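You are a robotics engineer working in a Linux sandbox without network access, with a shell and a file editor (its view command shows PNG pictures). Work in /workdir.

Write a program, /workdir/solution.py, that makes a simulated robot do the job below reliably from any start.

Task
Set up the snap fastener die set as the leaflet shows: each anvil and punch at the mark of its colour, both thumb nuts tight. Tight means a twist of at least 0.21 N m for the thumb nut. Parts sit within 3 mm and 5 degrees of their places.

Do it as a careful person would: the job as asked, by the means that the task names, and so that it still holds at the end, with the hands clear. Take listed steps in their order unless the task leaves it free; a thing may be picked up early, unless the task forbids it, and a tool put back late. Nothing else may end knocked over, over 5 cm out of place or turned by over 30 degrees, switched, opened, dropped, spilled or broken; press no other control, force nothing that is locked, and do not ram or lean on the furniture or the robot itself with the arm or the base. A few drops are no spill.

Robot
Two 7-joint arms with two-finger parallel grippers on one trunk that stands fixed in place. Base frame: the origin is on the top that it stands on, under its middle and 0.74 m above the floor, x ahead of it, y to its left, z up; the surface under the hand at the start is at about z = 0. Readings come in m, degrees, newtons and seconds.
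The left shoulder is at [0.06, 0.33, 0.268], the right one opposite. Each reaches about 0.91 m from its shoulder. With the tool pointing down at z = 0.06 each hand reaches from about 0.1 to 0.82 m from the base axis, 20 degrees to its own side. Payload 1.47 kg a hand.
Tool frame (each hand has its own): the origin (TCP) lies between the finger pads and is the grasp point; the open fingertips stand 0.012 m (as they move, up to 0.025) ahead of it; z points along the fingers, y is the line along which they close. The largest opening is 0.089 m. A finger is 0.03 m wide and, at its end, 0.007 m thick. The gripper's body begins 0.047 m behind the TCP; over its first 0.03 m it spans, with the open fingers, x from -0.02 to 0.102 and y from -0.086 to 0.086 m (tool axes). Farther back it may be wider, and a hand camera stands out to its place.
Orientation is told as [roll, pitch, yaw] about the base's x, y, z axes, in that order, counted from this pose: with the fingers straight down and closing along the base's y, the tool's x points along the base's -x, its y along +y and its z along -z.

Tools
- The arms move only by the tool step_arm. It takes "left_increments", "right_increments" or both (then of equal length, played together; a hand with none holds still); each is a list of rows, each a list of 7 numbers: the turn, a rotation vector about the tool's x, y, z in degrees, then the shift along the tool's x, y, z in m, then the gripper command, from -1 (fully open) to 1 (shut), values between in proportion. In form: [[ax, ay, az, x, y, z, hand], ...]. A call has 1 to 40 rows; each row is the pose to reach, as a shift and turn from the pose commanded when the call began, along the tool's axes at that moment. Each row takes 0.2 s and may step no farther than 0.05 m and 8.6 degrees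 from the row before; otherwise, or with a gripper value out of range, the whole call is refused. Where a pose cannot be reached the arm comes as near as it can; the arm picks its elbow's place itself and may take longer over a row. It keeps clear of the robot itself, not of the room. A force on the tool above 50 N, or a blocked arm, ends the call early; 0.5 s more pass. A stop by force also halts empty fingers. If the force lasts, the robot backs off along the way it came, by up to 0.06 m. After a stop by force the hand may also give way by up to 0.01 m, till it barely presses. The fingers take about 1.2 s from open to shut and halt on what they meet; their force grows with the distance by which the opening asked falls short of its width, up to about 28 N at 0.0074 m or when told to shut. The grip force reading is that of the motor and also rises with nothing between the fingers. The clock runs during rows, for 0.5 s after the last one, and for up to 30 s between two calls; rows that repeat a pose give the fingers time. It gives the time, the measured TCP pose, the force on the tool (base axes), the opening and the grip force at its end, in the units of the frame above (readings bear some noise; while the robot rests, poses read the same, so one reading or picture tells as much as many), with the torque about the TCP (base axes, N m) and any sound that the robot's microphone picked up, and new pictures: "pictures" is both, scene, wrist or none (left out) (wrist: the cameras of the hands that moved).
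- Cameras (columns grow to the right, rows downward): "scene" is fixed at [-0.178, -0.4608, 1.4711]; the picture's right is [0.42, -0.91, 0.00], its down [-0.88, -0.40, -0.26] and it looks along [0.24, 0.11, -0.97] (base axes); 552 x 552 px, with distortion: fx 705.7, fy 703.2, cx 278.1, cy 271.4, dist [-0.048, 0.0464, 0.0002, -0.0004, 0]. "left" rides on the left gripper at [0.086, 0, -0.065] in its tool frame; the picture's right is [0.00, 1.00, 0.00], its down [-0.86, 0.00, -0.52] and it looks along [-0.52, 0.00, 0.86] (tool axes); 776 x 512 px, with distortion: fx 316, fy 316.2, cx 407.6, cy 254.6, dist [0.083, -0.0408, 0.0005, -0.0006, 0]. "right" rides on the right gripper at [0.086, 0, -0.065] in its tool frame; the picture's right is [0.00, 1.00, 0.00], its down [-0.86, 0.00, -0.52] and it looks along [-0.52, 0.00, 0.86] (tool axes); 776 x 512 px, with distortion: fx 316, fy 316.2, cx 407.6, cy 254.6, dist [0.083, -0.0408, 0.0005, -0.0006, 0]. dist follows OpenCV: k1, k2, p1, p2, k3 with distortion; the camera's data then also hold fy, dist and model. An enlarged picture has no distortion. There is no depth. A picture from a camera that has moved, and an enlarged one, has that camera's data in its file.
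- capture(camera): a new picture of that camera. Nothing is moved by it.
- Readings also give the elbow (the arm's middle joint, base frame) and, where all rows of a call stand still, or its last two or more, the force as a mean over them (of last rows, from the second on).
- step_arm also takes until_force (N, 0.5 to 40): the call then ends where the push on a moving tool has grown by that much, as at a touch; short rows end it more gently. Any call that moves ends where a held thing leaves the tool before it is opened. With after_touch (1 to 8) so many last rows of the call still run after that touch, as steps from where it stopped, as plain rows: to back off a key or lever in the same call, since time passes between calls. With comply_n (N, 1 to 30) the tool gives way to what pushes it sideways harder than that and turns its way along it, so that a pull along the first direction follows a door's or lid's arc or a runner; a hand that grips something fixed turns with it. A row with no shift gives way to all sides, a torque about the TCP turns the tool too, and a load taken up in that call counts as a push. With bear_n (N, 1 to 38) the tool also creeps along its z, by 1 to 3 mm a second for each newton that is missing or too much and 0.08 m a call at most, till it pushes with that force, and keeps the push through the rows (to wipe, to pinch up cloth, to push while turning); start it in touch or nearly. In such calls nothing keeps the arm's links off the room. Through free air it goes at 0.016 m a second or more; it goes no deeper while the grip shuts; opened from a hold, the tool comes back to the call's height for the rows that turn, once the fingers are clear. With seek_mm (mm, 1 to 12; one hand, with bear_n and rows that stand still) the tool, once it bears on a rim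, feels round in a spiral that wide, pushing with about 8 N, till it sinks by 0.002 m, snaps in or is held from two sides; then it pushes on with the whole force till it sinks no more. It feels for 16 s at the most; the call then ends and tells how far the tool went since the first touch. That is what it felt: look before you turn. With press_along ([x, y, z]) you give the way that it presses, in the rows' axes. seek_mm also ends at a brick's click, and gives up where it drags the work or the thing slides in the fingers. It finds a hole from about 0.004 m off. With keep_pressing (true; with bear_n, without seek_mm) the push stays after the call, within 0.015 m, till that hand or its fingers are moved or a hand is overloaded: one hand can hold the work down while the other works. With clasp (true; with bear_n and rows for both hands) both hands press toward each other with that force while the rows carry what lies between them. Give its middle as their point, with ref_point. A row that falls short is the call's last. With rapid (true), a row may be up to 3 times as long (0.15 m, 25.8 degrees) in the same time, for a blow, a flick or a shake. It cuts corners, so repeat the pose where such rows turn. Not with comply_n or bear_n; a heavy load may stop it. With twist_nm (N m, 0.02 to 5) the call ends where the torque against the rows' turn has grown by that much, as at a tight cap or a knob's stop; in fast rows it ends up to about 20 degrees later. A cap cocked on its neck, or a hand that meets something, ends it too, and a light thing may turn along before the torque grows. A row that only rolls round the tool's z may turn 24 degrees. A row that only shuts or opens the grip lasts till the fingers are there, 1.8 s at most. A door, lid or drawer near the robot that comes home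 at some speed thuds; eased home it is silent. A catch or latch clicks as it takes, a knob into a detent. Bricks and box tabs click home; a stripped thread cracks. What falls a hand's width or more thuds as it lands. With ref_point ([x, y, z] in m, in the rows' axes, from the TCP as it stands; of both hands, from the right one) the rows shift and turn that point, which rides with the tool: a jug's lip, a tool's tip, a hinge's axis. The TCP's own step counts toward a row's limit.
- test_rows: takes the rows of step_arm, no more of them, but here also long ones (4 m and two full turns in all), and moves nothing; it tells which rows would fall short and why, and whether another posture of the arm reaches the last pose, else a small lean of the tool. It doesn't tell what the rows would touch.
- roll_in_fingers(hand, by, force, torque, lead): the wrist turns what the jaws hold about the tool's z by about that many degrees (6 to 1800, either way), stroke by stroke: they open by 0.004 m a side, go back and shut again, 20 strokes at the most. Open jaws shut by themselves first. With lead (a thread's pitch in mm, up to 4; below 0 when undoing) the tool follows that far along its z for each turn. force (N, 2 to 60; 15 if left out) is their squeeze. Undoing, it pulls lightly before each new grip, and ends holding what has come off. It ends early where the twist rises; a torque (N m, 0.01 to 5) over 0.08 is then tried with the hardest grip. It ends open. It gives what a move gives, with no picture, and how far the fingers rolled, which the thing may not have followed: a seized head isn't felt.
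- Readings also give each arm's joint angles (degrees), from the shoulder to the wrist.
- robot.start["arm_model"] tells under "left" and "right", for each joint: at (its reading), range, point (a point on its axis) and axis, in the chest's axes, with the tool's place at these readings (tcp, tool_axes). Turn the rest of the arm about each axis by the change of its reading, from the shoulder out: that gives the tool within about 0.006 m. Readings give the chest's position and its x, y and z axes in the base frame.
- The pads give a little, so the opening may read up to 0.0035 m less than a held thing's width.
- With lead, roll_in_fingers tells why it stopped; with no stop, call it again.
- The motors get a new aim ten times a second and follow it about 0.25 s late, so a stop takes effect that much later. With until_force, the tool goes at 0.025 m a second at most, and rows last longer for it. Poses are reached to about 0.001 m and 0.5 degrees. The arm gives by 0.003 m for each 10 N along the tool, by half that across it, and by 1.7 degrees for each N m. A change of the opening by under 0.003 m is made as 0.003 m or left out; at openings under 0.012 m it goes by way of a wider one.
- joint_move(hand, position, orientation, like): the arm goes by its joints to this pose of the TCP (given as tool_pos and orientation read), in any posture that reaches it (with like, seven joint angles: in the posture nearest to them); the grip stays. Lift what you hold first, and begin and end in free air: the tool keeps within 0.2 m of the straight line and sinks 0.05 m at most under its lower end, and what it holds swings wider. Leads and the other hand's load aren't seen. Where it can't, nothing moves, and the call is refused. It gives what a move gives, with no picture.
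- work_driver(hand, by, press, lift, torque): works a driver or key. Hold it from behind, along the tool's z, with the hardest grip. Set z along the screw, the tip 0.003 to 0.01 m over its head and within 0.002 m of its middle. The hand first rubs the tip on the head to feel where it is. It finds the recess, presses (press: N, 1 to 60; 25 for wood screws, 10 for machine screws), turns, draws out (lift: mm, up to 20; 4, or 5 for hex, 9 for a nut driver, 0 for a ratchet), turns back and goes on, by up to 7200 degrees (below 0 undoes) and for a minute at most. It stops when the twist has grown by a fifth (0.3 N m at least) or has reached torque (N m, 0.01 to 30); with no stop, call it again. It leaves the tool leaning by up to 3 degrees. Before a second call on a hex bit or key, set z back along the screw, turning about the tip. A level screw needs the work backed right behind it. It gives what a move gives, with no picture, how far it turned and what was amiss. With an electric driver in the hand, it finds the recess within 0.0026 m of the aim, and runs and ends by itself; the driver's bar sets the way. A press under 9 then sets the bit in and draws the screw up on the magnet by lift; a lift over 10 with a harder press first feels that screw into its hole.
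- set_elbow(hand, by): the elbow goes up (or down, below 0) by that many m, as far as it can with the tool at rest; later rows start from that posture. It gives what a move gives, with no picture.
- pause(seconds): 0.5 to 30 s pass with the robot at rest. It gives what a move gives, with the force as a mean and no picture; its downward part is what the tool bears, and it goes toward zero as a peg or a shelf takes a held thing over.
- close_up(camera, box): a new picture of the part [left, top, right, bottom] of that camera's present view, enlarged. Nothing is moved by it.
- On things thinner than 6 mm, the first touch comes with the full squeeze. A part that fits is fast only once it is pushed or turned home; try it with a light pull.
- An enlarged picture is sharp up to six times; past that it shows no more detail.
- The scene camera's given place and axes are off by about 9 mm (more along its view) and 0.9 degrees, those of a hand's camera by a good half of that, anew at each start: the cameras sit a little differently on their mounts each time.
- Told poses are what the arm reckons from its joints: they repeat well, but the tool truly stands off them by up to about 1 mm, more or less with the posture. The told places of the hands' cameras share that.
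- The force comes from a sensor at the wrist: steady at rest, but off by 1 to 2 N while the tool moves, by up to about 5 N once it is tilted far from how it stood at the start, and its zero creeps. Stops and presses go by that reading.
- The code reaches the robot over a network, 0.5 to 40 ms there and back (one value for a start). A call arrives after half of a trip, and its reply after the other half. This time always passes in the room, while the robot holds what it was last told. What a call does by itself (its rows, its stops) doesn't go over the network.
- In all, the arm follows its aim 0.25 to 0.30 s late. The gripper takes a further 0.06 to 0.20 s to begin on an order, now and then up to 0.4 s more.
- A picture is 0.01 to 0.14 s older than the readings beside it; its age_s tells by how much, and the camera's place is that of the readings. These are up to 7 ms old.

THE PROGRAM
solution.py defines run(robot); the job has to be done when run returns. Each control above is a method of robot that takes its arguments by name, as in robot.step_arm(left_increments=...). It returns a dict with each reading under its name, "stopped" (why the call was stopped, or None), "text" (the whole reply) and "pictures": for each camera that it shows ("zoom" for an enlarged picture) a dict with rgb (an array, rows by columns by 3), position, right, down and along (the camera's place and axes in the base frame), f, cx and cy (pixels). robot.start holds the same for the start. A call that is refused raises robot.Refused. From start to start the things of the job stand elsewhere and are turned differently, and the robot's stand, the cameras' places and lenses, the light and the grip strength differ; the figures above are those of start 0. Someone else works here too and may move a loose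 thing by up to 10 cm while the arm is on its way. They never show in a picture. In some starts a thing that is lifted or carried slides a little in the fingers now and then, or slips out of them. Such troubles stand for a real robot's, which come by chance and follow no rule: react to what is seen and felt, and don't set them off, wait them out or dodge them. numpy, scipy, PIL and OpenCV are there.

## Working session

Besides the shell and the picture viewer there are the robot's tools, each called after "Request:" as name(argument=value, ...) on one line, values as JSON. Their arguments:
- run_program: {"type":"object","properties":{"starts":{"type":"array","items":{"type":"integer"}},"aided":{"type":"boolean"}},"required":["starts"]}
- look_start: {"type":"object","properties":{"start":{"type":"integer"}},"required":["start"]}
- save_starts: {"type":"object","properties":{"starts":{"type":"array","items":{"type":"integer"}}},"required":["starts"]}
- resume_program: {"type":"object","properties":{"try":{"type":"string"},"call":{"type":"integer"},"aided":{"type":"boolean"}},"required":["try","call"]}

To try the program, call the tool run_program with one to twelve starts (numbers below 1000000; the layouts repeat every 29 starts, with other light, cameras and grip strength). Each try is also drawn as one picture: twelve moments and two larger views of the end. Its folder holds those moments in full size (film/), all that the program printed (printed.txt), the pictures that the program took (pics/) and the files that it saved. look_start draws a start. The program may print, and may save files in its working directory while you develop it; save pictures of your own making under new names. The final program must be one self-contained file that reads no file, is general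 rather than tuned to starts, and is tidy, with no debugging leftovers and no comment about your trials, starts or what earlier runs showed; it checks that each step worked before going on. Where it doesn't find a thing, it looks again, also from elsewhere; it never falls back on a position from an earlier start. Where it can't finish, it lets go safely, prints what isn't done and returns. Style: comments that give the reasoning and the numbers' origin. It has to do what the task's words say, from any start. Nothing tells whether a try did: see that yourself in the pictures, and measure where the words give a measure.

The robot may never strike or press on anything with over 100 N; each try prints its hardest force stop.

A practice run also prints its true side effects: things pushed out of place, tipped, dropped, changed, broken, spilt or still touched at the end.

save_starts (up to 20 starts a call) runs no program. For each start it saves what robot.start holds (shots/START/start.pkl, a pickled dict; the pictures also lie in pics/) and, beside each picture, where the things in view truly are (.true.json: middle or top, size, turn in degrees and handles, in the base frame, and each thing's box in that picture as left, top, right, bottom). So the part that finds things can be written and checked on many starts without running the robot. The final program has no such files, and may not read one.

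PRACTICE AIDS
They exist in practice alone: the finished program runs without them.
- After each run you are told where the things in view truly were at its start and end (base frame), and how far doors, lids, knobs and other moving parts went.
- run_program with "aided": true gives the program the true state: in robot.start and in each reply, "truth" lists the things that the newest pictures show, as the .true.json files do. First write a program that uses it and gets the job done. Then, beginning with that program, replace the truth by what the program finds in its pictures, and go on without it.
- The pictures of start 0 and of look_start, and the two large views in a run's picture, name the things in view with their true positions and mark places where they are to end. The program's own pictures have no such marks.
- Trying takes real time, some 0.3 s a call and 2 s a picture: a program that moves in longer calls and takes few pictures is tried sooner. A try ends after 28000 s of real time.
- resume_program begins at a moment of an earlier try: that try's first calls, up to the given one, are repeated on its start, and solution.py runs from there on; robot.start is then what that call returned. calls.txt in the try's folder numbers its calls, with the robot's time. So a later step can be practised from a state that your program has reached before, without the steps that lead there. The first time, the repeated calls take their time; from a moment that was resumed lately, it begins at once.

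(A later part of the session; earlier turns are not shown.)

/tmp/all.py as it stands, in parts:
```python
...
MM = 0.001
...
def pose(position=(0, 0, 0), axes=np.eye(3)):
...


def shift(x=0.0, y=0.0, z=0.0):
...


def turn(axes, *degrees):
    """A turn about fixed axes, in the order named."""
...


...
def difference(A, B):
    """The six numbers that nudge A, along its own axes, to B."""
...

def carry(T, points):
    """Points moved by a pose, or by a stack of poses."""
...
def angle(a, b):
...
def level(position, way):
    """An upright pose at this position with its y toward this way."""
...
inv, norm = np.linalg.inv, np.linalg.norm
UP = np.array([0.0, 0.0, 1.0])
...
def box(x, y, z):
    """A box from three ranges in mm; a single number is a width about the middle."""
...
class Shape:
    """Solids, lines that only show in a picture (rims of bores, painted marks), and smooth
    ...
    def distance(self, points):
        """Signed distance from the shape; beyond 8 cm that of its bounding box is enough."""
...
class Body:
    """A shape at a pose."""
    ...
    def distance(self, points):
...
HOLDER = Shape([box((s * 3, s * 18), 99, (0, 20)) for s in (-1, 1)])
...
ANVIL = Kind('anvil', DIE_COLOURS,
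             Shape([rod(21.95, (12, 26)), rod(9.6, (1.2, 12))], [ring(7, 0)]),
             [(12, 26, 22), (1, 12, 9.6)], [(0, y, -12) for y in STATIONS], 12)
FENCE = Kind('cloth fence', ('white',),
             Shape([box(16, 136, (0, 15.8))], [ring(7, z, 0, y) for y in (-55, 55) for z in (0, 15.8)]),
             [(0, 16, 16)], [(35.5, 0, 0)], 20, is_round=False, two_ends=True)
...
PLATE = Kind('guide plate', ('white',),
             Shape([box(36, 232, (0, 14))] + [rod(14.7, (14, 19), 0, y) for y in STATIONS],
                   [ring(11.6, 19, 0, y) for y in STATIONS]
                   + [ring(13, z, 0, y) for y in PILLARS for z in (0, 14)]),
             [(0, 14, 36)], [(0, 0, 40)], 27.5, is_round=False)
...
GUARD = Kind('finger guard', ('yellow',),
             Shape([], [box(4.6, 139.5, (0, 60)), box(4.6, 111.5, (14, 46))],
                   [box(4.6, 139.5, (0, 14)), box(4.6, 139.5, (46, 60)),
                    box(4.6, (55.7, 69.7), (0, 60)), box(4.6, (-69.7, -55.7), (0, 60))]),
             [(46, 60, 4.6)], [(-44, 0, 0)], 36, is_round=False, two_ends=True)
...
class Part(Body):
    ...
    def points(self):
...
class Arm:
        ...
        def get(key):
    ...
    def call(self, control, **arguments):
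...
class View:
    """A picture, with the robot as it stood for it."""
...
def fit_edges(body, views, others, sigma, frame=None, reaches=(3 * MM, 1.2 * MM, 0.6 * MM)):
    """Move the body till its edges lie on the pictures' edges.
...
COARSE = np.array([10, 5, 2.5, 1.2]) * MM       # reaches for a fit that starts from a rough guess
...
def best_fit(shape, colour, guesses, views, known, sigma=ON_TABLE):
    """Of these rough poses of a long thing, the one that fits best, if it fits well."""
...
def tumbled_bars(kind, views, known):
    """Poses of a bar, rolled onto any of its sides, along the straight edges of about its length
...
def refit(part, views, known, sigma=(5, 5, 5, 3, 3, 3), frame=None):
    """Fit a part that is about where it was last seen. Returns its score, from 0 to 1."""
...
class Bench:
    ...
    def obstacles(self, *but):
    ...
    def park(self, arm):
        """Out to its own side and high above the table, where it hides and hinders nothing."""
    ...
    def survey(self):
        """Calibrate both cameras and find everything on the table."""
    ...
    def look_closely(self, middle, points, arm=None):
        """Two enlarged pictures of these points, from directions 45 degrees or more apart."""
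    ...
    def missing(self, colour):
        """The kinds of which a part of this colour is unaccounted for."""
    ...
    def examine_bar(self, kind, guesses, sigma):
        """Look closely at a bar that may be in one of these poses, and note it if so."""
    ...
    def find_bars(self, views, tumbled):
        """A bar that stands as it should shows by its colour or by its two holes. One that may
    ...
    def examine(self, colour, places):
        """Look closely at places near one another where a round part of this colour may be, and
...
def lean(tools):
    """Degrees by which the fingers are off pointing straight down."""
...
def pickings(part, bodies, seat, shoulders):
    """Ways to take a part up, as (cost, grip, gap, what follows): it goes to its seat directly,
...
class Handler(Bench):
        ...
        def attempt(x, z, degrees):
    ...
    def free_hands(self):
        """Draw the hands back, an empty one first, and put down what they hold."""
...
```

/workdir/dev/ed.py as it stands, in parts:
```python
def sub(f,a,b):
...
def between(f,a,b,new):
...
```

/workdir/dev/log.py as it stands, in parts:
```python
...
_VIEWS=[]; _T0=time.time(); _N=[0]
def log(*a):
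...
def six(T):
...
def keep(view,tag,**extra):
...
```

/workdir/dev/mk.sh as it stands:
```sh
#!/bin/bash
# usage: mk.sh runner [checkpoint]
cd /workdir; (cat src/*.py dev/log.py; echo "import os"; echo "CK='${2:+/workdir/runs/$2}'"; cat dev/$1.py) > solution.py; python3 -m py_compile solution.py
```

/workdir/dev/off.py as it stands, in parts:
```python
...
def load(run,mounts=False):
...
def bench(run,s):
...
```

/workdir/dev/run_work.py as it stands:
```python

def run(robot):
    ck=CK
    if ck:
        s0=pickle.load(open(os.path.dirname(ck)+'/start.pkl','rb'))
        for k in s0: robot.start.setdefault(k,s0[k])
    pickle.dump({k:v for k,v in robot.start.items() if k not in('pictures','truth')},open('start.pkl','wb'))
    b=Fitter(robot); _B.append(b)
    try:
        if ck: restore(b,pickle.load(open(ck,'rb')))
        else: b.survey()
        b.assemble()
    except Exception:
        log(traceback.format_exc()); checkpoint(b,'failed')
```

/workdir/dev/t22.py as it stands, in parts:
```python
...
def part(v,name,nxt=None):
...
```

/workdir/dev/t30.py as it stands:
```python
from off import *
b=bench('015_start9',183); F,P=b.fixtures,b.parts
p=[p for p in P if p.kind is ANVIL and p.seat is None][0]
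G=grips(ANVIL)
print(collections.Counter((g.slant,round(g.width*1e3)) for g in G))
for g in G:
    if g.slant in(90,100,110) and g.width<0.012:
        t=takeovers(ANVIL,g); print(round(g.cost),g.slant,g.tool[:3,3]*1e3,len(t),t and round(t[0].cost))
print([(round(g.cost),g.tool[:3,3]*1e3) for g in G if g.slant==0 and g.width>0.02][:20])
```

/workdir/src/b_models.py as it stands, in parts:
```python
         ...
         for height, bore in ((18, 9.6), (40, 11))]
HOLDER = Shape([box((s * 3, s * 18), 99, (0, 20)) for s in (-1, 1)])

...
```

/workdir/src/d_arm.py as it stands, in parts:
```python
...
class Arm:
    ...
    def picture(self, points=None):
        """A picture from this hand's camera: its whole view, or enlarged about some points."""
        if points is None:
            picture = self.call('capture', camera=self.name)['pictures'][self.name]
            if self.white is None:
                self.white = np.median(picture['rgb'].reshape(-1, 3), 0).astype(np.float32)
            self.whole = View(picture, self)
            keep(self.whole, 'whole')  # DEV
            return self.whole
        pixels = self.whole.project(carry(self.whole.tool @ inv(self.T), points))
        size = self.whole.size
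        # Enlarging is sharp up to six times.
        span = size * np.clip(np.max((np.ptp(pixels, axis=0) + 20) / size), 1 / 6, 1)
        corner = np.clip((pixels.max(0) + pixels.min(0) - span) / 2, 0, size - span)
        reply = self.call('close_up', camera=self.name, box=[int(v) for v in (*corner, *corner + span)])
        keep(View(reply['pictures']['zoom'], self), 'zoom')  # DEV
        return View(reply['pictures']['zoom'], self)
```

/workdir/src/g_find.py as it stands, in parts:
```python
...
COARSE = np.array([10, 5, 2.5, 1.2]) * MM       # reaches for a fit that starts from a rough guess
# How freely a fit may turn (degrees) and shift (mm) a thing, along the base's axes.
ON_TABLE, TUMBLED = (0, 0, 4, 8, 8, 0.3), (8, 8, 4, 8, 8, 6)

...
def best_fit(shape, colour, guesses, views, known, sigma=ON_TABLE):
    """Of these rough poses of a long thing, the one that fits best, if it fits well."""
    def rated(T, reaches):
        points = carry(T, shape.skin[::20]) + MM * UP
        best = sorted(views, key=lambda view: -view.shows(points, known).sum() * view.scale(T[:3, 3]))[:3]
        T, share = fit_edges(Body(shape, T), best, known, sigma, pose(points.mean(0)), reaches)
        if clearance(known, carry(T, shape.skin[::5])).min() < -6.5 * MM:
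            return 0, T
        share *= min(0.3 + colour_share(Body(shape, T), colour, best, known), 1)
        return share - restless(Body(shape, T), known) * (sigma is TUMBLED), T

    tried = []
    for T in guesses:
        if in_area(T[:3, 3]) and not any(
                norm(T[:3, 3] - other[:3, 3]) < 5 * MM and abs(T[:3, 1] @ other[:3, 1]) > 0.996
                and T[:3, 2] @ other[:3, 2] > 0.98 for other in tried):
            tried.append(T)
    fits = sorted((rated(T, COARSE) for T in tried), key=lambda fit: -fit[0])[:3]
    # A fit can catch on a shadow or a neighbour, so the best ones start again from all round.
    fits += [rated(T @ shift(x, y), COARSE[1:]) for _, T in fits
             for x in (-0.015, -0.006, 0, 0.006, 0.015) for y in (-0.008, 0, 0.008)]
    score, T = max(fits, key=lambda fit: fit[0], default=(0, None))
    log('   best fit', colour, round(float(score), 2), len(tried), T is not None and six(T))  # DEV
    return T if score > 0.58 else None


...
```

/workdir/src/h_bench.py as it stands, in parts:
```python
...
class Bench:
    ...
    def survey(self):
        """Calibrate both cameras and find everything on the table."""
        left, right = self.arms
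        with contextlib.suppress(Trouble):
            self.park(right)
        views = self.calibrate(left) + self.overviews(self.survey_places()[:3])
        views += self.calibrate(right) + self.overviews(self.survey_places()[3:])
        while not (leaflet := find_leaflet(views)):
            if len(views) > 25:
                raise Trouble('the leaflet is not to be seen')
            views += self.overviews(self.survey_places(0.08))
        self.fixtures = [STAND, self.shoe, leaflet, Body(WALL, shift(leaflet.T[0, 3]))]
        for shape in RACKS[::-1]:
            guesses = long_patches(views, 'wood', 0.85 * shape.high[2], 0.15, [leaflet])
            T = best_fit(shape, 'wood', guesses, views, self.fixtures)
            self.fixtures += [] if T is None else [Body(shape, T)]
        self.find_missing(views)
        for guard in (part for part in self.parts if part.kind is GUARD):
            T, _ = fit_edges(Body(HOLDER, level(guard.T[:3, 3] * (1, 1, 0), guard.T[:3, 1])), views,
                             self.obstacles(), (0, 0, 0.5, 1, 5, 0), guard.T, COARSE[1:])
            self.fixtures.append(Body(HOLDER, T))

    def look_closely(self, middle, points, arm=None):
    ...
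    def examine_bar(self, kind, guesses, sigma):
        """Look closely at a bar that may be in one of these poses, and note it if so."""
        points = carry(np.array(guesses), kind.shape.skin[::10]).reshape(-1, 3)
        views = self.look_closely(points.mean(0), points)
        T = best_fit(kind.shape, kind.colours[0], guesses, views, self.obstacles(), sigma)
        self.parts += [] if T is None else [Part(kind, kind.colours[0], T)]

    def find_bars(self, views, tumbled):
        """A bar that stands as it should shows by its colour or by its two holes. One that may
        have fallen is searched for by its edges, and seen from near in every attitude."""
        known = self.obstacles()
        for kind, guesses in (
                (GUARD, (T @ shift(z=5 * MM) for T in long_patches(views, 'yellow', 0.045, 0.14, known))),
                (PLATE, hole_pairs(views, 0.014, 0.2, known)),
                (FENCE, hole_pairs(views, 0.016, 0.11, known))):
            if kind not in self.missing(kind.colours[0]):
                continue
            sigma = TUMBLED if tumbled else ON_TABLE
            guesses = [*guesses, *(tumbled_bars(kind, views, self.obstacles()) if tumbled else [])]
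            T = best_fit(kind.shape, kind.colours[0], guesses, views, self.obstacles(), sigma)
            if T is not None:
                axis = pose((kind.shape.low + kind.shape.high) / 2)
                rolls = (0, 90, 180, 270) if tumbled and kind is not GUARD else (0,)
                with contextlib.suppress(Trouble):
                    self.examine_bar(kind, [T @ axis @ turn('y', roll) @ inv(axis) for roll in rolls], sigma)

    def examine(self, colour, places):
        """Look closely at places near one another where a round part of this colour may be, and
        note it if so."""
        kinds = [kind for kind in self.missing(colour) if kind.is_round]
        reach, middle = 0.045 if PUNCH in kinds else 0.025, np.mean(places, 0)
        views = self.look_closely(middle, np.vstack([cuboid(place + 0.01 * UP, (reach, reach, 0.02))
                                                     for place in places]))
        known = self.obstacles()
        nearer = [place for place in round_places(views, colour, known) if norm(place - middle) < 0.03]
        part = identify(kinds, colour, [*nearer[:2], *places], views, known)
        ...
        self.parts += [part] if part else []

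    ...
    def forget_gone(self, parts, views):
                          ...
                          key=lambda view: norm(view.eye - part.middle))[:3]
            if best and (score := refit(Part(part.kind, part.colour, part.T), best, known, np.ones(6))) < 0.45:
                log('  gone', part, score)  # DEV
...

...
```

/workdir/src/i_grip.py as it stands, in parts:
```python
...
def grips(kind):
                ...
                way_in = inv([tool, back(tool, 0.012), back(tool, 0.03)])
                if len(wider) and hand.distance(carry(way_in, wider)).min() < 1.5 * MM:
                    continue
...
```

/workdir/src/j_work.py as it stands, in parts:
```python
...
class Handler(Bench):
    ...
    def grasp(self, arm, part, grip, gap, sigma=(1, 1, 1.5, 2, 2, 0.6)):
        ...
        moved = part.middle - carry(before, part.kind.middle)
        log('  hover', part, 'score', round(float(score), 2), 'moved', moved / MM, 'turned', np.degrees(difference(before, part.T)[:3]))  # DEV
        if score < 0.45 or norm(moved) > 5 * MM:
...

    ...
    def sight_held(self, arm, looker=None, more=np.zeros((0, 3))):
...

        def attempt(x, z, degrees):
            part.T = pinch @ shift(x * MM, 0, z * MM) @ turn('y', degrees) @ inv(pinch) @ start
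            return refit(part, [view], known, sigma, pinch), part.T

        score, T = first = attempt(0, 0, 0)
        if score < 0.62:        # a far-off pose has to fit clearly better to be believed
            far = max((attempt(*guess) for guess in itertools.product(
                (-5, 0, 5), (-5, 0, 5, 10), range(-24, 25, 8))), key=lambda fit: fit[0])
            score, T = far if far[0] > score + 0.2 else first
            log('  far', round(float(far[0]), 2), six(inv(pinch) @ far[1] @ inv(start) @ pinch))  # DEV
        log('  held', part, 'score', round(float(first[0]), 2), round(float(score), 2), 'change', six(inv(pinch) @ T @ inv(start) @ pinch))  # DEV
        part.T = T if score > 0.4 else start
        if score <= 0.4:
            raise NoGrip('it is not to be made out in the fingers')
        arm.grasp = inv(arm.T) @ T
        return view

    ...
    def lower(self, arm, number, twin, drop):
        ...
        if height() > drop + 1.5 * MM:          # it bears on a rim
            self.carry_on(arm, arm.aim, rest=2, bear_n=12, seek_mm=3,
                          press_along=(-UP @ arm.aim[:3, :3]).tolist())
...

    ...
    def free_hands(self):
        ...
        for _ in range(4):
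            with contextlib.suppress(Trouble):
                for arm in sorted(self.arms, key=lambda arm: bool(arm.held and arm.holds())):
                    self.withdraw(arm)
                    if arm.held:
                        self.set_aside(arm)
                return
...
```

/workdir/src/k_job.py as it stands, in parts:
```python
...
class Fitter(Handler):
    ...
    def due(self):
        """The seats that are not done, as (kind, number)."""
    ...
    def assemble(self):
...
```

View /workdir/view/v.png

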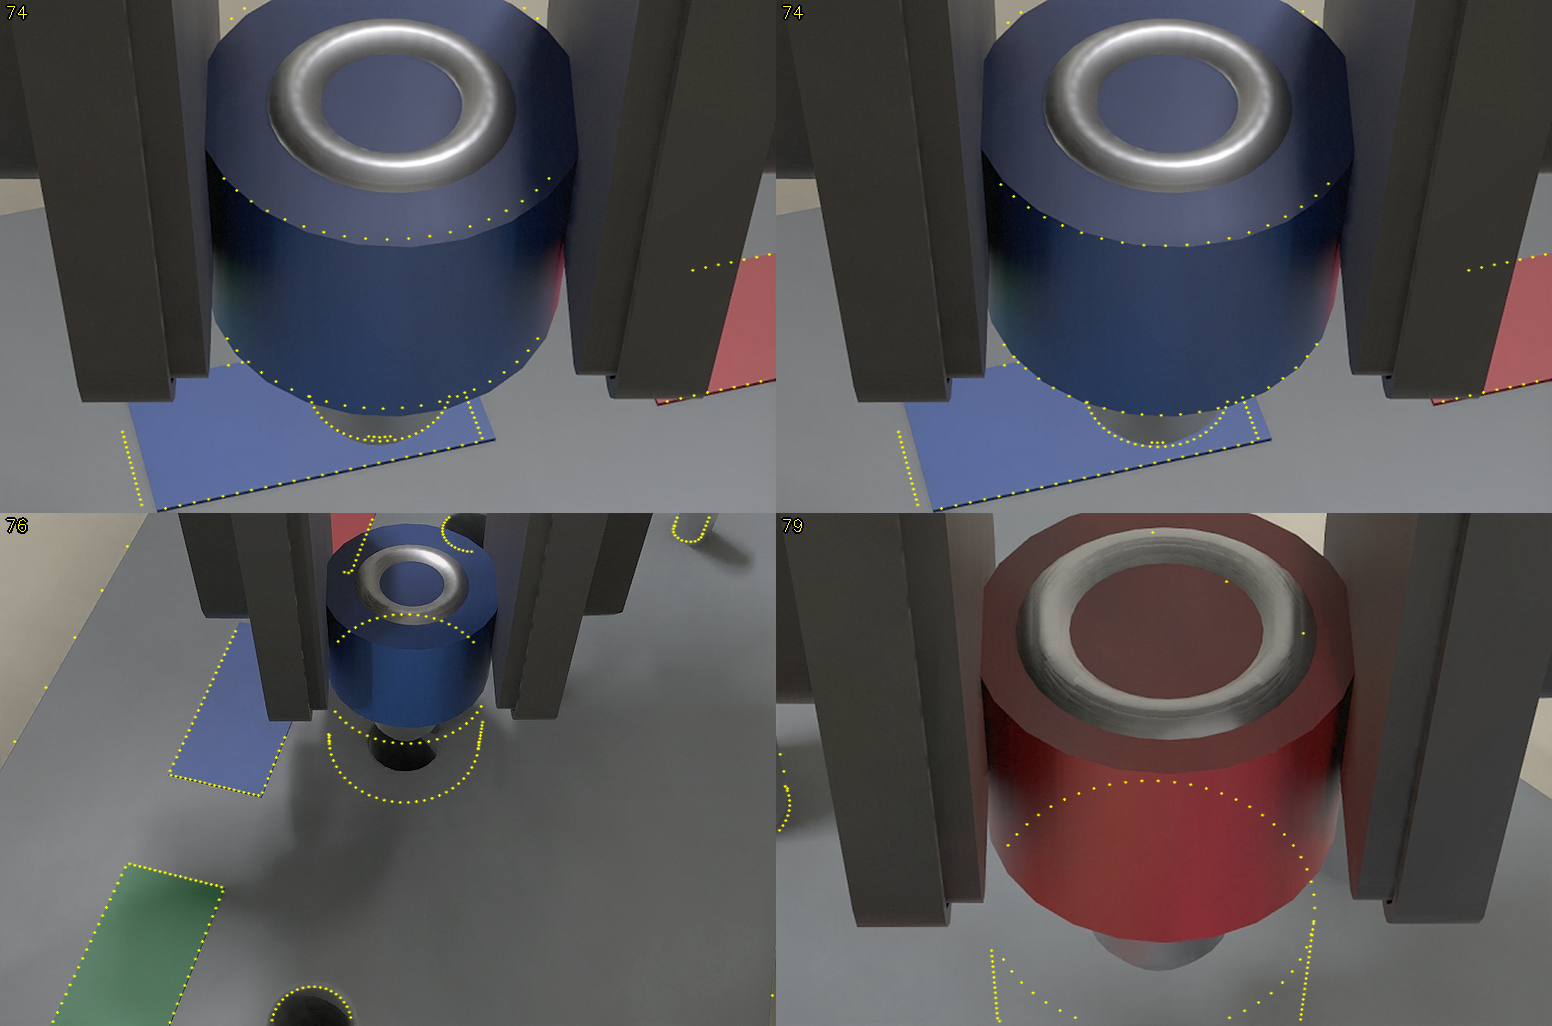

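```bash
cd /workdir/dev; cat ed.py; cat > e1.py <<'E'
from ed import *
sub('i',"hand.distance(carry(way_in, wider)).min() < 1.5 * MM:","hand.distance(carry(way_in, wider)).min() < 1.2 * MM:")
sub('d',"span = size * np.clip(np.max((np.ptp(pixels, axis=0) + 20) / size), 1 / 6, 1)","span = size * np.clip(np.max((1.15 * np.ptp(pixels, axis=0) + 20) / size), 1 / 6, 1)")
sub('d',"""        reply = self.call('close_up', camera=self.name, box=[int(v) for v in (*corner, *corner + span)])
        keep(View(reply['pictures']['zoom'], self), 'zoom')  # DEV""","""        reply = self.call('close_up', camera=self.name, box=[int(v) for v in (*corner, *corner + span)])
        keep(View(reply['pictures']['zoom'], self), 'zoom', truth=reply.get('truth'))  # DEV""")
sub('g',"""# How freely a fit may turn (degrees) and shift (mm) a thing, along the base's axes.
ON_TABLE, TUMBLED = (0, 0, 4, 8, 8, 0.3), (8, 8, 4, 8, 8, 6)""","""# How freely a fit may turn (degrees) and shift (mm) a long thing: across it, along it and upward.
ON_TABLE, IN_HOLDER, TUMBLED = (0, 0, 4, 8, 8, 0.3), (0, 2, 4, 8, 8, 0.5), (8, 8, 4, 8, 8, 6)""")
sub('g',"sigma, pose(points.mean(0)), reaches)\n        if clear","sigma, level(points.mean(0), T[:3, 1]), reaches)\n        if clear")
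sub('g',"return T if score > 0.58 else None","return T if score > 0.55 else None")
between('h',"    def find_bars(self, views, tumbled):","    def examine(self, colour, places):",'''    def find_bars(self, views, tumbled):
        """A bar that stands as it should shows by its colour or by its two holes. One that may
        have fallen is searched for by its edges, and seen from near in every attitude."""
        for kind, sigma, hints in (
                (GUARD, IN_HOLDER, functools.partial(long_patches, views, 'yellow', 0.045, 0.14)),
                (PLATE, ON_TABLE, functools.partial(hole_pairs, views, 0.014, 0.2)),
                (FENCE, ON_TABLE, functools.partial(hole_pairs, views, 0.016, 0.11))):
            colour, known = kind.colours[0], self.obstacles()
            if kind not in self.missing(colour):
                continue
            guesses = [shift(z=HOLDER_FLOOR * (kind is GUARD)) @ T for T in hints(known)]
            if (T := best_fit(kind.shape, colour, guesses, views, known, sigma)) is not None:
                if kind is GUARD and not any(body.shape is HOLDER for body in known):
                    foot = level(T[:3, 3] * (1, 1, 0), T[:3, 1])
                    self.fixtures.append(Body(HOLDER, fit_edges(
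                        Body(HOLDER, foot), views, [*known, Body(kind.shape, T)], (0, 0, 0.5, 1, 5, 0),
                        foot, COARSE[1:])[0]))
                self.examine_bar(kind, [T], sigma)
            if tumbled and kind in self.missing(colour):
                guesses += tumbled_bars(kind, views, known)
                if (T := best_fit(kind.shape, colour, guesses, views, known, TUMBLED)) is not None:
                    axis = pose((kind.shape.low + kind.shape.high) / 2)
                    rolls = (0,) if kind is GUARD else (0, 90, 180, 270)
                    self.examine_bar(kind, [T @ axis @ turn('y', roll) @ inv(axis) for roll in rolls], TUMBLED)

''')
sub('h',"""        for guard in (part for part in self.parts if part.kind is GUARD):
            T, _ = fit_edges(Body(HOLDER, level(guard.T[:3, 3] * (1, 1, 0), guard.T[:3, 1])), views,
                             self.obstacles(), (0, 0, 0.5, 1, 5, 0), guard.T, COARSE[1:])
            self.fixtures.append(Body(HOLDER, T))
""","")
sub('h',"""        views = self.look_closely(points.mean(0), points)
        T = best_fit(kind.shape, kind.colours[0], guesses, views, self.obstacles(), sigma)
        self.parts += [] if T is None else [Part(kind, kind.colours[0], T)]
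""","""        with contextlib.suppress(Trouble):
            views = self.look_closely(points.mean(0), points)
            T = best_fit(kind.shape, kind.colours[0], guesses, views, self.obstacles(), sigma)
            self.parts += [] if T is None else [Part(kind, kind.colours[0], T)]
""")
sub('b',"HOLDER = Shape([box((s * 3, s * 18), 99, (0, 20)) for s in (-1, 1)])","HOLDER, HOLDER_FLOOR = Shape([box((s * 3, s * 18), 99, (0, 20)) for s in (-1, 1)]), 5 * MM")
sub('h',"best, known, np.ones(6))) < 0.45:","best, known, np.ones(6))) < 0.3:")
between('j',"        def attempt(x, z, degrees):","        log('  held'",'''        def attempt(x, z, degrees):
            """One camera hardly tells a slide along its line of sight, so the farther a pose
            lies from the expected one, the better it has to fit."""
            part.T = pinch @ shift(x * MM, 0, z * MM) @ turn('y', degrees) @ inv(pinch) @ start
            score = refit(part, [view], known, sigma, pinch)
            slide = difference(pinch, part.T @ inv(start) @ pinch)
            return score - 25 * abs(slide[3]) - 12 * abs(slide[5]) - 0.3 * abs(slide[1]), score, part.T

        _, score, T = first = attempt(0, 0, 0)
        if score < 0.7:
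            far = max((attempt(*guess) for guess in itertools.product(
                (-4, 0, 4), (-4, 0, 4, 8, 12), range(-24, 25, 8))), key=lambda fit: fit[0])
            _, score, T = far if far[0] > first[0] + 0.08 else first
            log('  far', round(float(far[1]), 2), six(inv(pinch) @ far[2] @ inv(start) @ pinch))  # DEV
''')
sub('j',"round(float(first[0]), 2), round(float(score), 2), 'change'","round(float(first[1]), 2), round(float(score), 2), true_off(part, T), 'change'")
sub('j',"seek_mm=3,","seek_mm=4,")
E
python3 e1.py; python3 - <<'E'
import json,glob
f=glob.glob('/workdir/shots/0/pics/*scene*.true.json')+glob.glob('/workdir/shots/0/*.true.json')
print(f); d=json.load(open(f[0])); print(json.dumps(d)[:1200])
E
```

```text
def sub(f,a,b):
    f='/workdir/src/'+[x for x in __import__('os').listdir('/workdir/src') if x.startswith(f)][0] if len(f)==1 else f
    s=open(f).read(); assert s.count(a)==1,(f,a[:60],s.count(a)); open(f,'w').write(s.replace(a,b))
def between(f,a,b,new):
    f='/workdir/src/'+[x for x in __import__('os').listdir('/workdir/src') if x.startswith(f)][0]
    s=open(f).read(); assert s.count(a)==1,(f,a,s.count(a)); i=s.index(a); j=s.index(b,i+1) if b else len(s); open(f,'w').write(s[:i]+new+s[j:])
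['/workdir/shots/0/pics/000_scene.true.json']
{"time_s": 0.0, "things": [{"name": "anvil", "centre": [0.205, 0.06, 0.019], "size": [0.022, 0.022, 0.026], "yaw": -90.0, "tilt": 0, "foot_top_z": [0.006, 0.032], "box": [134, 191, 145, 202]}, {"name": "punch", "centre": [0.308, -0.072, 0.034], "size": [0.025, 0.025, 0.068], "yaw": 10.0, "tilt": 180, "foot_top_z": [0.0, 0.068], "box": [210, 170, 221, 188]}, {"name": "urethane spring", "centre": [0.401, -0.296, 0.01], "size": [0.025, 0.025, 0.02], "yaw": 118.0, "tilt": 0, "foot_top_z": [0.0, 0.02], "box": [319, 177, 332, 191]}, {"name": "anvil", "centre": [0.117, -0.024, 0.013], "size": [0.022, 0.022, 0.026], "yaw": -116.0, "tilt": 0, "foot_top_z": [0.0, 0.026], "box": [150, 242, 162, 254]}, {"name": "punch", "centre": [0.322, 0.072, 0.01], "size": [0.025, 0.025, 0.068], "yaw": -178.0, "tilt": 81, "foot_top_z": [-0.01, 0.029], "box": [145, 143, 175, 161]}, {"name": "urethane spring", "centre": [0.266, -0.62, 0.01], "size": [0.025, 0.025, 0.02], "yaw": -147.0, "tilt": 0, "foot_top_z": [0.0, 0.02], "box": [435, 291, 448, 304]}, {"name": "anvil", "centre": [0.115, 0.118, 0.013], "size": [0.022, 0.022, 0.026], "yaw": 78.0, "tilt": 0, "foot_top_z": [0.0, 0.026], "box": [91, 217, 104, 229
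```

```bash
cd /workdir/dev; cat >> log.py <<'E'
def true_off(part,T):
    tr=_VIEWS[-1].get('truth')
    if not tr: return ''
    tr=tr['things'] if isinstance(tr,dict) else tr
    c=carry(T,(part.shape.low*(1,1,0)+part.shape.high)/2)
    t=min((t for t in tr if t['name']==part.kind.name),key=lambda t:norm(t['centre']-c),default=None)
    return 'no truth' if t is None else f"TRUE-EST {np.round((t['centre']-c)*1e3,1)} tilt {t.get('tilt')} vs {angle(T[:3,2],UP):.0f}"
E
sed -i "s/log('  hover', part, 'score', round(float(score), 2), /log('  hover', part, 'score', round(float(score), 2), true_off(part, part.T), /" ../src/j_work.py
python3 t30.py | cut -c1-300 | tail -5; cat > t32.py <<'E'
from off import *
b=bench('015_start9',183); F,P=b.fixtures,b.parts
sh=np.array([a.chain.shoulder for a in b.arms])
for p in P:
    if p.seat is not None: continue
    t=time.time(); seat=F[1].T@p.kind.seats[1 if p.kind is ANVIL else 0]
    L=next(pickings(p,F+[q for q in P if q is not p],seat,sh),[])
    print(p,p.middle,round(float(angle(p.T[:3,2],UP))),round(time.time()-t,1),len(L),[(round(c),g.slant,round(g.width*1e3),round(float(lean(p.T@g.tool))),gap*1e3,r[0]) for c,g,gap,r in L[::8]])
E
python3 t32.py
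```

```text
156 90 [ 0.    5.34 -5.5 ] 34 35
158 90 [ 0.    3.84 -5.5 ] 34 35
161 90 [ 0.    2.34 -5.5 ] 26 35
163 90 [ 0.    0.84 -5.5 ] 26 35
[(14, array([ 0.  ,  0.  , 36.46])), (15, array([ 0.  ,  0.  , 34.96])), (16, array([ 0.  ,  0.  , 33.46])), (18, array([ 0.  ,  0.  , 31.96])), (20, array([ 0.  ,  0.  , 30.46])), (22, array([ 0.  ,  0.  , 28.96])), (25, array([ 0.  ,  0.  , 27.46])), (26, array([ 0.  ,  0.  , 37.96])), (27, array(
yellow finger guard [0.42 0.24 0.06] 0 0.5 2 [(15, 0, 5, 0, 7.0, 'd')]
white guide plate [ 0.38 -0.29  0.01] 0 0.5 6 [(21, 0, 36, 0, 7.0, 'd')]
white cloth fence [0.47 0.15 0.01] 0 1.0 6 [(131, 0, 16, 0, 3.5, 'd')]
blue punch [0.37 0.18 0.01] 81 1.7 4 [(600, 90, 68, 0, 7.0, 'a')]
green punch [0.33 0.16 0.06] 0 1.0 24 [(15, 0, 25, 0, 7.0, 'd'), (15, 0, 25, 0, 7.0, 'd'), (15, 0, 25, 0, 7.0, 'd')]
red punch [0.45 0.02 0.01] 81 0.5 1 [(203, 60, 25, 21, 7.0, 'd')]
black pillar spacer [ 0.45 -0.08  0.02] 0 2.5 24 [(28, 0, 22, 0, 7.0, 'd'), (28, 0, 22, 0, 7.0, 'd'), (28, 0, 22, 0, 7.0, 'd')]
black pillar spacer [ 0.18 -0.29  0.02] 0 4.2 24 [(100, 10, 22, 10, 7.0, 'd'), (118, 20, 22, 20, 7.0, 'd'), (118, 20, 22, 20, 7.0, 'd')]
orange urethane spring [ 0.55 -0.34  0.01] 0 0.8 12 [(18, 0, 25, 0, 7.0, 'd'), (34, 0, 25, 0, 7.0, 'd')]
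orange urethane spring [ 0.25 -0.38  0.01] 0 0.6 24 [(18, 0, 25, 0, 7.0, 'd'), (18, 0, 25, 0, 7.0, 'd'), (18, 0, 25, 0, 7.0, 'd')]
orange urethane spring [ 0.14 -0.41  0.01] 0 0.4 24 [(117, 20, 25, 20, 7.0, 'd'), (117, 20, 25, 20, 7.0, 'd'), (142, 10, 25, 10, 7.0, 'd')]
yellow thumb nut [ 0.2  -0.43  0.01] 0 1.7 24 [(57, 10, 30, 10, 7.0, 'd'), (57, 10, 30, 10, 7.0, 'd'), (57, 10, 30, 10, 7.0, 'd')]
yellow thumb nut [ 0.38 -0.46  0.01] 0 0.4 24 [(12, 0, 30, 0, 7.0, 'd'), (12, 0, 30, 0, 7.0, 'd'), (12, 0, 30, 0, 7.0, 'd')]
green anvil [0.39 0.4  0.01] 90 3.2 3 [(381, 90, 10, 0, 7.0, 'h')]
```

```bash
cd /workdir/dev; cat >> ../src/k_job.py <<'E'

    def stand_clear(self):
        with contextlib.suppress(Stuck):
            self.free_hands()
        for arm in self.arms:
            with contextlib.suppress(Trouble):
                self.park(arm)
E
cat > ../src/l_main.py <<'E'


def run(robot):
    fitter = Fitter(robot)
    try:
        fitter.survey()
        fitter.assemble()
    except (Stuck, Trouble) as failure:
        print(f'Giving up: {failure}.')
    finally:
        fitter.stand_clear()
        undone = collections.Counter(kind.name for kind, _ in fitter.due())
        print('Not done: ' + ', '.join(f'{count} x {name}' for name, count in undone.items()) if undone
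              else 'The die set is set up.')
E
cat >> run_work.py <<'E'
    b.stand_clear()
    log('END', [(k.name,n) for k,n in b.due()]); print('due',[(k.name,n) for k,n in b.due()])
E
./mk.sh run_work
```

```text
(no output)
```

Request:
run_program(starts=[9,0,1], aided=true)

```text
start 9: the program ran to its end; ended at 1262 s after 628 calls; force stops 0; side effects: none; picture: runs/016_start9/film.png
truly, at the start (base frame, m): anvil middle [0.139, 0.071, 0.013], turned 12.0 degrees; punch middle [0.425, 0.019, 0.01], turned 100.0 degrees; urethane spring middle [0.252, -0.381, 0.01], turned 64.0 degrees; anvil middle [0.313, 0.052, 0.013], turned -161.0 degrees; punch middle [0.367, 0.206, 0.01], turned 16.0 degrees; urethane spring middle [0.142, -0.409, 0.01], turned 176.0 degrees; anvil middle [0.275, 0.26, 0.011], turned 161.0 degrees; punch middle [0.335, 0.16, 0.038], turned -90.0 degrees; urethane spring middle [0.547, -0.339, 0.01], turned 31.0 degrees; cloth fence middle [0.47, 0.154, 0.008], turned 87.0 degrees; guide plate middle [0.379, -0.288, 0.01], turned -110.0 degrees; pillar spacer middle [0.184, -0.286, 0.02], turned -126.0 degrees; pillar spacer middle [0.45, -0.08, 0.02], turned -47.0 degrees; finger guard middle [0.425, 0.24, 0.035], turned -90.0 degrees; thumb nut middle [0.2, -0.428, 0.009], turned 111.0 degrees; thumb nut middle [0.384, -0.462, 0.009], turned -146.0 degrees
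truly, at the end (base frame, m): anvil middle [0.295, -0.065, 0.021], turned -32.0 degrees; punch middle [0.295, -0.065, 0.078], turned -69.0 degrees; urethane spring middle [0.295, -0.155, 0.084], turned 165.0 degrees; anvil middle [0.295, -0.11, 0.021], turned -176.0 degrees; punch middle [0.296, -0.11, 0.078], turned -65.0 degrees; urethane spring middle [0.295, -0.11, 0.084], turned -77.0 degrees; anvil middle [0.295, -0.155, 0.021], turned -86.0 degrees; punch middle [0.295, -0.155, 0.078], turned -15.0 degrees; urethane spring middle [0.295, -0.065, 0.084], turned 106.0 degrees; cloth fence middle [0.33, -0.11, 0.028], turned 90.0 degrees; guide plate middle [0.295, -0.11, 0.07], turned -90.0 degrees; pillar spacer middle [0.295, -0.01, 0.04], turned 159.0 degrees; pillar spacer middle [0.295, -0.21, 0.04], turned -77.0 degrees; finger guard middle [0.251, -0.11, 0.06], turned -90.0 degrees; thumb nut middle [0.295, -0.21, 0.083], turned 154.0 degrees; thumb nut middle [0.295, -0.01, 0.083], turned -89.0 degrees
The orange urethane spring: it cannot be seated from this grip.
due []

start 0: the program ran to its end; ended at 459 s after 310 calls; force stops 0; side effects: die spacer1 is still touched; picture: runs/016_start0/film.png
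truly, at the start (base frame, m): anvil middle [0.205, 0.06, 0.019], turned -90.0 degrees; punch middle [0.308, -0.072, 0.034], turned 10.0 degrees; urethane spring middle [0.401, -0.296, 0.01], turned 118.0 degrees; anvil middle [0.117, -0.024, 0.013], turned -116.0 degrees; punch middle [0.322, 0.072, 0.01], turned -178.0 degrees; urethane spring middle [0.266, -0.62, 0.01], turned -147.0 degrees; anvil middle [0.115, 0.118, 0.013], turned 78.0 degrees; punch middle [0.285, 0.06, 0.038], turned -90.0 degrees; urethane spring middle [0.263, -0.418, 0.01], turned 123.0 degrees; cloth fence middle [0.377, -0.017, 0.008], turned -91.0 degrees; guide plate middle [0.402, -0.546, 0.01], turned -121.0 degrees; pillar spacer middle [0.377, -0.342, 0.02], turned 172.0 degrees; pillar spacer middle [0.082, -0.502, 0.02], turned -11.0 degrees; finger guard middle [0.375, 0.14, 0.035], turned -90.0 degrees; thumb nut middle [0.262, -0.479, 0.009], turned -33.0 degrees; thumb nut middle [0.141, -0.536, 0.009], turned 103.0 degrees
truly, at the end (base frame, m): anvil middle [0.245, -0.165, 0.021], turned -60.0 degrees; punch middle [0.308, -0.072, 0.034], turned 10.0 degrees; urethane spring middle [0.401, -0.296, 0.01], turned 118.0 degrees; anvil middle [0.245, -0.21, 0.021], turned -99.0 degrees; punch middle [0.322, 0.072, 0.01], turned -178.0 degrees; urethane spring middle [0.266, -0.62, 0.01], turned -147.0 degrees; anvil middle [0.245, -0.255, 0.021], turned 94.0 degrees; punch middle [0.285, 0.06, 0.038], turned -90.0 degrees; urethane spring middle [0.263, -0.418, 0.01], turned 123.0 degrees; cloth fence middle [0.281, -0.211, 0.028], turned 90.0 degrees; guide plate middle [0.402, -0.546, 0.01], turned -121.0 degrees; pillar spacer middle [0.245, -0.11, 0.04], turned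 -140.0 degrees; pillar spacer middle [0.445, -0.686, 0.381], turned 63.0 degrees; finger guard middle [0.375, 0.14, 0.035], turned -90.0 degrees; thumb nut middle [0.262, -0.479, 0.009], turned -33.0 degrees; thumb nut middle [0.141, -0.536, 0.009], turned 103.0 degrees
The black pillar spacer: it cannot be seated from this grip.
The black pillar spacer: it cannot be seated from this grip.
due [('pillar spacer', 0), ('guide plate', 0), ('thumb nut', 0), ('thumb nut', 1), ('urethane spring', 0), ('urethane spring', 1), ('urethane spring', 2), ('punch', 0), ('punch', 1), ('punch', 2), ('finger guard', 0)]

start 1: the program ran to its end; ended at 620 s after 398 calls; force stops 0; side effects: none; picture: runs/016_start1/film.png
truly, at the start (base frame, m): anvil middle [0.225, 0.101, 0.013], turned -117.0 degrees; punch middle [0.335, -0.008, 0.011], turned -60.0 degrees; urethane spring middle [0.189, -0.289, 0.01], turned 118.0 degrees; anvil middle [0.276, 0.019, 0.013], turned 110.0 degrees; punch middle [0.335, 0.16, 0.038], turned -90.0 degrees; anvil middle [0.115, 0.126, 0.013], turned -60.0 degrees; punch middle [0.335, 0.11, 0.038], turned -90.0 degrees; urethane spring middle [0.263, -0.523, 0.01], turned -135.0 degrees; cloth fence middle [0.112, -0.08, 0.008], turned 137.0 degrees; guide plate middle [0.338, -0.432, 0.01], turned 88.0 degrees; pillar spacer middle [0.415, -0.354, 0.02], turned -83.0 degrees; finger guard middle [0.425, 0.19, 0.035], turned -90.0 degrees; thumb nut middle [0.146, -0.608, 0.009], turned -100.0 degrees; thumb nut middle [0.415, -0.565, 0.009], turned -37.0 degrees; leaflet middle [0.557, -0.059, 0.133], turned -88.0 degrees
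truly, at the end (base frame, m): anvil middle [0.295, -0.115, 0.021], turned -151.0 degrees; punch middle [0.335, -0.008, 0.011], turned -60.0 degrees; urethane spring middle [0.189, -0.289, 0.01], turned 118.0 degrees; anvil middle [0.295, -0.16, 0.021], turned -139.0 degrees; punch middle [0.335, 0.16, 0.038], turned -90.0 degrees; urethane spring middle [0.119, -0.421, 0.01], turned -64.0 degrees; anvil middle [0.295, -0.205, 0.021], turned -132.0 degrees; punch middle [0.335, 0.11, 0.038], turned -90.0 degrees; urethane spring middle [0.263, -0.523, 0.01], turned -135.0 degrees; cloth fence middle [0.331, -0.16, 0.028], turned -90.0 degrees; guide plate middle [0.338, -0.432, 0.01], turned 88.0 degrees; pillar spacer middle [0.385, 0.189, 0.011], turned 136.0 degrees; pillar spacer middle [0.295, -0.06, 0.04], turned -38.0 degrees; finger guard middle [0.425, 0.19, 0.035], turned -90.0 degrees; thumb nut middle [0.146, -0.608, 0.009], turned -100.0 degrees; thumb nut middle [0.415, -0.565, 0.009], turned -37.0 degrees
The white cloth fence: it cannot be seated from this grip.
The black pillar spacer: it cannot be seated from this grip.
The black pillar spacer: there is no way to grip it.
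The black pillar spacer: there is no way to grip it.
The black pillar spacer: there is no way to grip it.
The black pillar spacer: there is no way to grip it.
The black pillar spacer: there is no way to grip it.
The black pillar spacer: there is no way to grip it.
The black pillar spacer: there is no way to grip it.
due [('pillar spacer', 0), ('guide plate', 0), ('thumb nut', 0), ('thumb nut', 1), ('urethane spring', 0), ('urethane spring', 1), ('urethane spring', 2), ('punch', 0), ('punch', 1), ('punch', 2), ('finger guard', 0)]
```

```bash
cd /workdir; cat > dev/lg.sh <<'E'
#!/bin/bash
# lg.sh run from-pattern
grep -vE "identify|best fit|posture off" /workdir/runs/$1/log.txt | sed -n "/${2:-checkpoint}/,\$p" | sed -E 's/^\[ *[0-9]+s /[/; s/  +/ /g' | cut -c1-${3:-190}
E
chmod +x dev/lg.sh; dev/lg.sh 016_start0 "spacer 0" | head -40; echo; dev/lg.sh 016_start1 "fence 0" | head -50
```

```text
[c225 #66] == checkpoint 225 pillar spacer 0
[c232 #66] pick black pillar spacer right direct cost 28 slant 0 width 22 gap 0.007 lean 0
[c234 #67] hover black pillar spacer score 0.97 TRUE-EST [0.4 0.5 0.3] tilt 0 vs 0 moved [-0.18 -0.14 -0.52] turned [-0.08 0.1 0. ]
[c238 #67] TROUBLE black pillar spacer it cannot be seated from this grip ~~~~~~~~~~~^^^^^^^^^^^^^
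[c238 #67] == checkpoint 238 trouble
[c248 #69] examine black [ 0.36 -0.41 0.02] [array([ 0.36, -0.41, 0.02])] black pillar spacer
[c258 #74] examine blue [ 0.24 -0.23 0.06] [] None
[c265 #76] examine blue [0.32 0.1 0.01] [array([0.32, 0.1 , 0.02])] blue punch
[c265 #76] == checkpoint 265 pillar spacer 1
[c270 #76] pick black pillar spacer right direct cost 28 slant 0 width 22 gap 0.007 lean 0
[c272 #77] hover black pillar spacer score 0.95 TRUE-EST [0.6 0. 0.2] tilt 0 vs 0 moved [ 0.09 -0.25 -0.14] turned [-0.11 0.17 0. ]
[c277 #77] insert black pillar spacer right cost 0 drop 0.0 lean 0
[c278 #78] held black pillar spacer score 0.94 0.94 TRUE-EST [0. 0.7 0.6] tilt 0 vs 2 change [-0.03 1.82 0. -0.1 -0.06 1.01]
[c281 #79] held black pillar spacer score 0.87 0.87 TRUE-EST [1.1 1.7 1.4] tilt 2 vs 0 change [-0.01 -0.35 0. -0.89 -0.19 0.42]
[c281 #79] shoe 0.81 [-0. -0. 0.02 0.07 -0.18 0.06]
[c283 #79] down: height 19.2 drop 0.0 off [-0.58 -0.74] force [-0.3 -0.3 -0.3] [-0.05 -0.03 -0.01]
[c284 #79] seek: height -1.7 off [-1.08 -0.54] force [-0.4 0.4 -0.2] [-0.06 -0.08 0. ]
[c288 #80] seated black pillar spacer 0.94 [-0.01 0.02 0. -0.05 0.72 -0.28] True
[c288 #80] == checkpoint 288 pillar spacer 0
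[c293 #80] pick black pillar spacer right direct cost 76 slant 0 width 22 gap 0.007 lean 0
[c295 #81] hover black pillar spacer score 0.74 TRUE-EST [-0.7 1.1 0.2] tilt 0 vs 0 moved [ 1. -0.37 -0.31] turned [ 0.03 -0.31 0. ]
[c299 #81] TROUBLE black pillar spacer it cannot be seated from this grip ~~~~~~~~~~~^^^^^^^^^^^^^
[c299 #81] == checkpoint 299 trouble
[c300 #81] refused joint_move right it found no way there; nothing moved [-16.8 -29.9 -36. 157.5 110.9 -27.2 -2.7] [-16.98 -26.39 -25.07 156.96 73.64 -3.64 46.6 ] [ 0.16 -0.67 0.16] [0.33687
[c300 #81] refused joint_move right it found no way there; nothing moved [-16.8 -29.9 -36. 157.5 110.9 -27.2 -2.7] [-24.49 -26.85 -17.13 157.02 77.38 -3.53 43.87] [ 0.16 -0.67 0.16] [0.33054
[c300 #81] refused joint_move right it found no way there; nothing moved [-16.8 -29.9 -36. 157.5 110.9 -27.2 -2.7] [-10.19 -27.48 -30.26 157.56 70.5 -3.4 50.87] [ 0.16 -0.67 0.16] [0.3523463
[c300 #81] refused joint_move right it found no way there; nothing moved [-16.8 -29.9 -36. 157.5 110.9 -27.2 -2.7] [-23.78 -27.72 -15.99 157.53 78.35 -3.27 44.87] [ 0.16 -0.67 0.16] [0.33901
[c300 #81] refused joint_move right it found no way there; nothing moved [-16.8 -29.9 -36. 157.5 110.9 -27.2 -2.7] [-18.41 -25.08 -21.25 155.83 74.99 -3.9 47.87] [ 0.16 -0.67 0.16] [0.348969
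[c302 #81] refused joint_move right it found no way there; nothing moved [ 17.1 -38.2 -40.5 136.7 90. -19.6 -53.3] [ 44.59 -37.62 -46.24 135.07 49.74 9.51 -82.51] [ 0.42 -0.67 0.39] [0.57773
[c302 #81] Traceback (most recent call last):
 File "solution.py", line 1957, in install
 self.insert(arm, number)
 ~~~~~~~~~~~^^^^^^^^^^^^^
 File "solution.py", line 1838, in insert
 raise NoGrip('it cannot be seated from this grip')
<run_path>.NoGrip: it cannot be seated from this grip

During handling of the above exception, another exception occurred:

Traceback (most recent call last):

[c224 #64] == checkpoint 224 cloth fence 0
[c234 #64] pick white cloth fence right direct cost 82 slant 0 width 16 gap 0.007 lean 0
[c236 #65] hover white cloth fence score 0.94 TRUE-EST [ 0. 0. -0.3] tilt 0 vs 1 moved [-0.64 0.48 -0.4 ] turned [-0.02 0.59 -0.06]
[c240 #65] TROUBLE white cloth fence it cannot be seated from this grip ~~~~~~~~~~~^^^^^^^^^^^^^
[c240 #65] == checkpoint 240 trouble
[c247 #65] refused joint_move right it found no way there; nothing moved [ -8.3 18.4 82.5 127.7 -14.2 63.8 135.3] [ 16.76 6.28 66.48 116.09 -7.04 61.02 129.97] [0.17 0.05 0.13] [0.1342363599
[c263 #67] == checkpoint 263 cloth fence 0
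[c265 #67] pick white cloth fence left direct cost 135 slant 10 width 16 gap 0.007 lean 11
[c267 #68] hover white cloth fence score 0.97 TRUE-EST [-0.7 0.6 -0. ] tilt 0 vs 4 moved [-0.13 -0.08 -0.14] turned [-0.24 -0.39 -0.08]
[c275 #68] insert white cloth fence left cost 53 drop 3.0 lean 10
[c276 #69] held white cloth fence score 0.98 0.98 TRUE-EST [ 0.4 -0.1 1. ] tilt 3 vs 1 change [ 0.01 -0.93 -0.1 -0.12 0.58 1.37]
[c279 #70] held white cloth fence score 0.96 0.96 TRUE-EST [0.7 0.7 0.7] tilt 3 vs 0 change [ 0.09 0.28 -0.04 -0. -0.2 -0.56]
[c279 #70] shoe 0.88 [-0. -0. -0.06 0.07 0.19 0.19]
[c281 #70] down: height 2.7 drop 3.0 off [0.18 0.14] force [-0.1 0.1 -0.7] [-0.03 0.04 -0.02]
[c285 #71] seated white cloth fence 0.97 [ 0.05 -0.17 0.26 0.14 -0.55 -0.03] True
[c285 #71] == checkpoint 285 pillar spacer 0
[c294 #71] pick black pillar spacer right direct cost 61 slant 0 width 22 gap 0.007 lean 0
[c296 #72] hover black pillar spacer score 0.8 TRUE-EST [-0.3 -0.1 0. ] tilt 0 vs 0 moved [ 0.54 0.55 -0.28] turned [-0.22 -0.08 -0. ]
[c302 #72] refused joint_move right it found no way there; nothing moved [ 0.7 -37.4 30.2 152.5 -116.7 -26.3 76.8] [ 4.37 -40.91 21.35 154.11 -76.38 5.65 75.29] [ 0.3 -0.04 0.23] [0.44054394
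[c302 #72] refused joint_move right it found no way there; nothing moved [ 0.7 -37.4 30.2 152.5 -116.7 -26.3 76.8] [ 4.82 -39.75 21.26 156.25 -76.89 2.69 70.87] [ 0.3 -0.04 0.23] [0.42937282
[c302 #72] refused joint_move right it found no way there; nothing moved [ 0.7 -37.4 30.2 152.5 -116.7 -26.3 76.8] [ 7.75 -39.78 18.36 156.25 -79.23 2.72 77.87] [ 0.3 -0.04 0.23] [0.42567910
[c302 #72] refused joint_move right it found no way there; nothing moved [ 0.7 -37.4 30.2 152.5 -116.7 -26.3 76.8] [ 3.36 -39.85 22.71 156.23 -75.73 2.77 84.87] [ 0.3 -0.04 0.23] [0.43140858
[c302 #72] refused joint_move right it found no way there; nothing moved [ 0.7 -37.4 30.2 152.5 -116.7 -26.3 76.8] [ 3.35 -39.85 22.71 156.24 -75.73 2.77 89.87] [ 0.3 -0.04 0.23] [0.43140468
[c302 #72] refused joint_move right it found no way there; nothing moved [ 0.7 -37.4 30.2 152.5 -116.7 -26.3 76.8] [ 3.35 -39.84 22.71 156.23 -75.73 2.77 59.87] [ 0.3 -0.04 0.23] [0.43142390
[c302 #72] TROUBLE black pillar spacer it cannot be seated from this grip ~~~~~~~~~~~^^^^^^^^^^^^^
[c302 #72] == checkpoint 302 trouble
[c320 #74] examine black [0.3 0.28 0.02] [] None
[c330 #79] examine black [0.38 0.19 0.01] [array([0.38, 0.18, 0.02])] black pillar spacer
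[c330 #79] == checkpoint 330 pillar spacer 1
[c335 #79] pick black pillar spacer right direct cost 28 slant 0 width 22 gap 0.007 lean 0
[c337 #80] hover black pillar spacer score 0.83 TRUE-EST [ 0.9 -0.1 0.1] tilt 0 vs 0 moved [-0.11 -0. -0.04] turned [0.02 0.26 0. ]
[c342 #80] insert black pillar spacer right cost 0 drop 0.0 lean 0
[c343 #81] held black pillar spacer score 0.92 0.92 TRUE-EST [ 0.5 0.5 -0.4] tilt 0 vs 0 change [-0.05 -0.3 0. 0.58 -0.02 -0.42]
[c346 #82] held black pillar spacer score 0.89 0.89 TRUE-EST [0.8 0.5 0.8] tilt 0 vs 0 change [ 0.06 0.01 0. -0.47 0.15 0.91]
[c346 #82] shoe 0.91 [-0. -0. -0. 0.31 -0. 0.12]
[c348 #82] down: height -0.8 drop 0.0 off [-0.28 0.2 ] force [ 0.3 -0.1 1.1] [-0.08 0.02 0.02]
[c352 #83] seated black pillar spacer 0.9 [ 1. -1.72 -0. 0.55 0.62 -0.93] True
[c352 #83] == checkpoint 352 pillar spacer 0
[c352 #83] TROUBLE black pillar spacer there is no way to grip it ~~~~~~~~~^^^^^^^^^^^^^^^^^^^^^^^^^^^^^^^^^^^^^^^^^^^^^^^^^^^^^^^^^^^
[c352 #83] == checkpoint 352 trouble
[c359 #85] examine black [0.39 0.19 0.01] [] black pillar spacer
[c359 #85] == checkpoint 359 pillar spacer 0
[c359 #85] TROUBLE black pillar spacer there is no way to grip it ~~~~~~~~~^^^^^^^^^^^^^^^^^^^^^^^^^^^^^^^^^^^^^^^^^^^^^^^^^^^^^^^^^^^
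[c359 #85] == checkpoint 359 trouble
[c363 #87] examine black [0.39 0.19 0.01] [] black pillar spacer
[c363 #87] == checkpoint 363 pillar spacer 0
[c363 #87] TROUBLE black pillar spacer there is no way to grip it ~~~~~~~~~^^^^^^^^^^^^^^^^^^^^^^^^^^^^^^^^^^^^^^^^^^^^^^^^^^^^^^^^^^^
[c363 #87] == checkpoint 363 trouble
[c367 #89] examine black [0.39 0.19 0.01] [] black pillar spacer
[c367 #89] == checkpoint 367 pillar spacer 0
```

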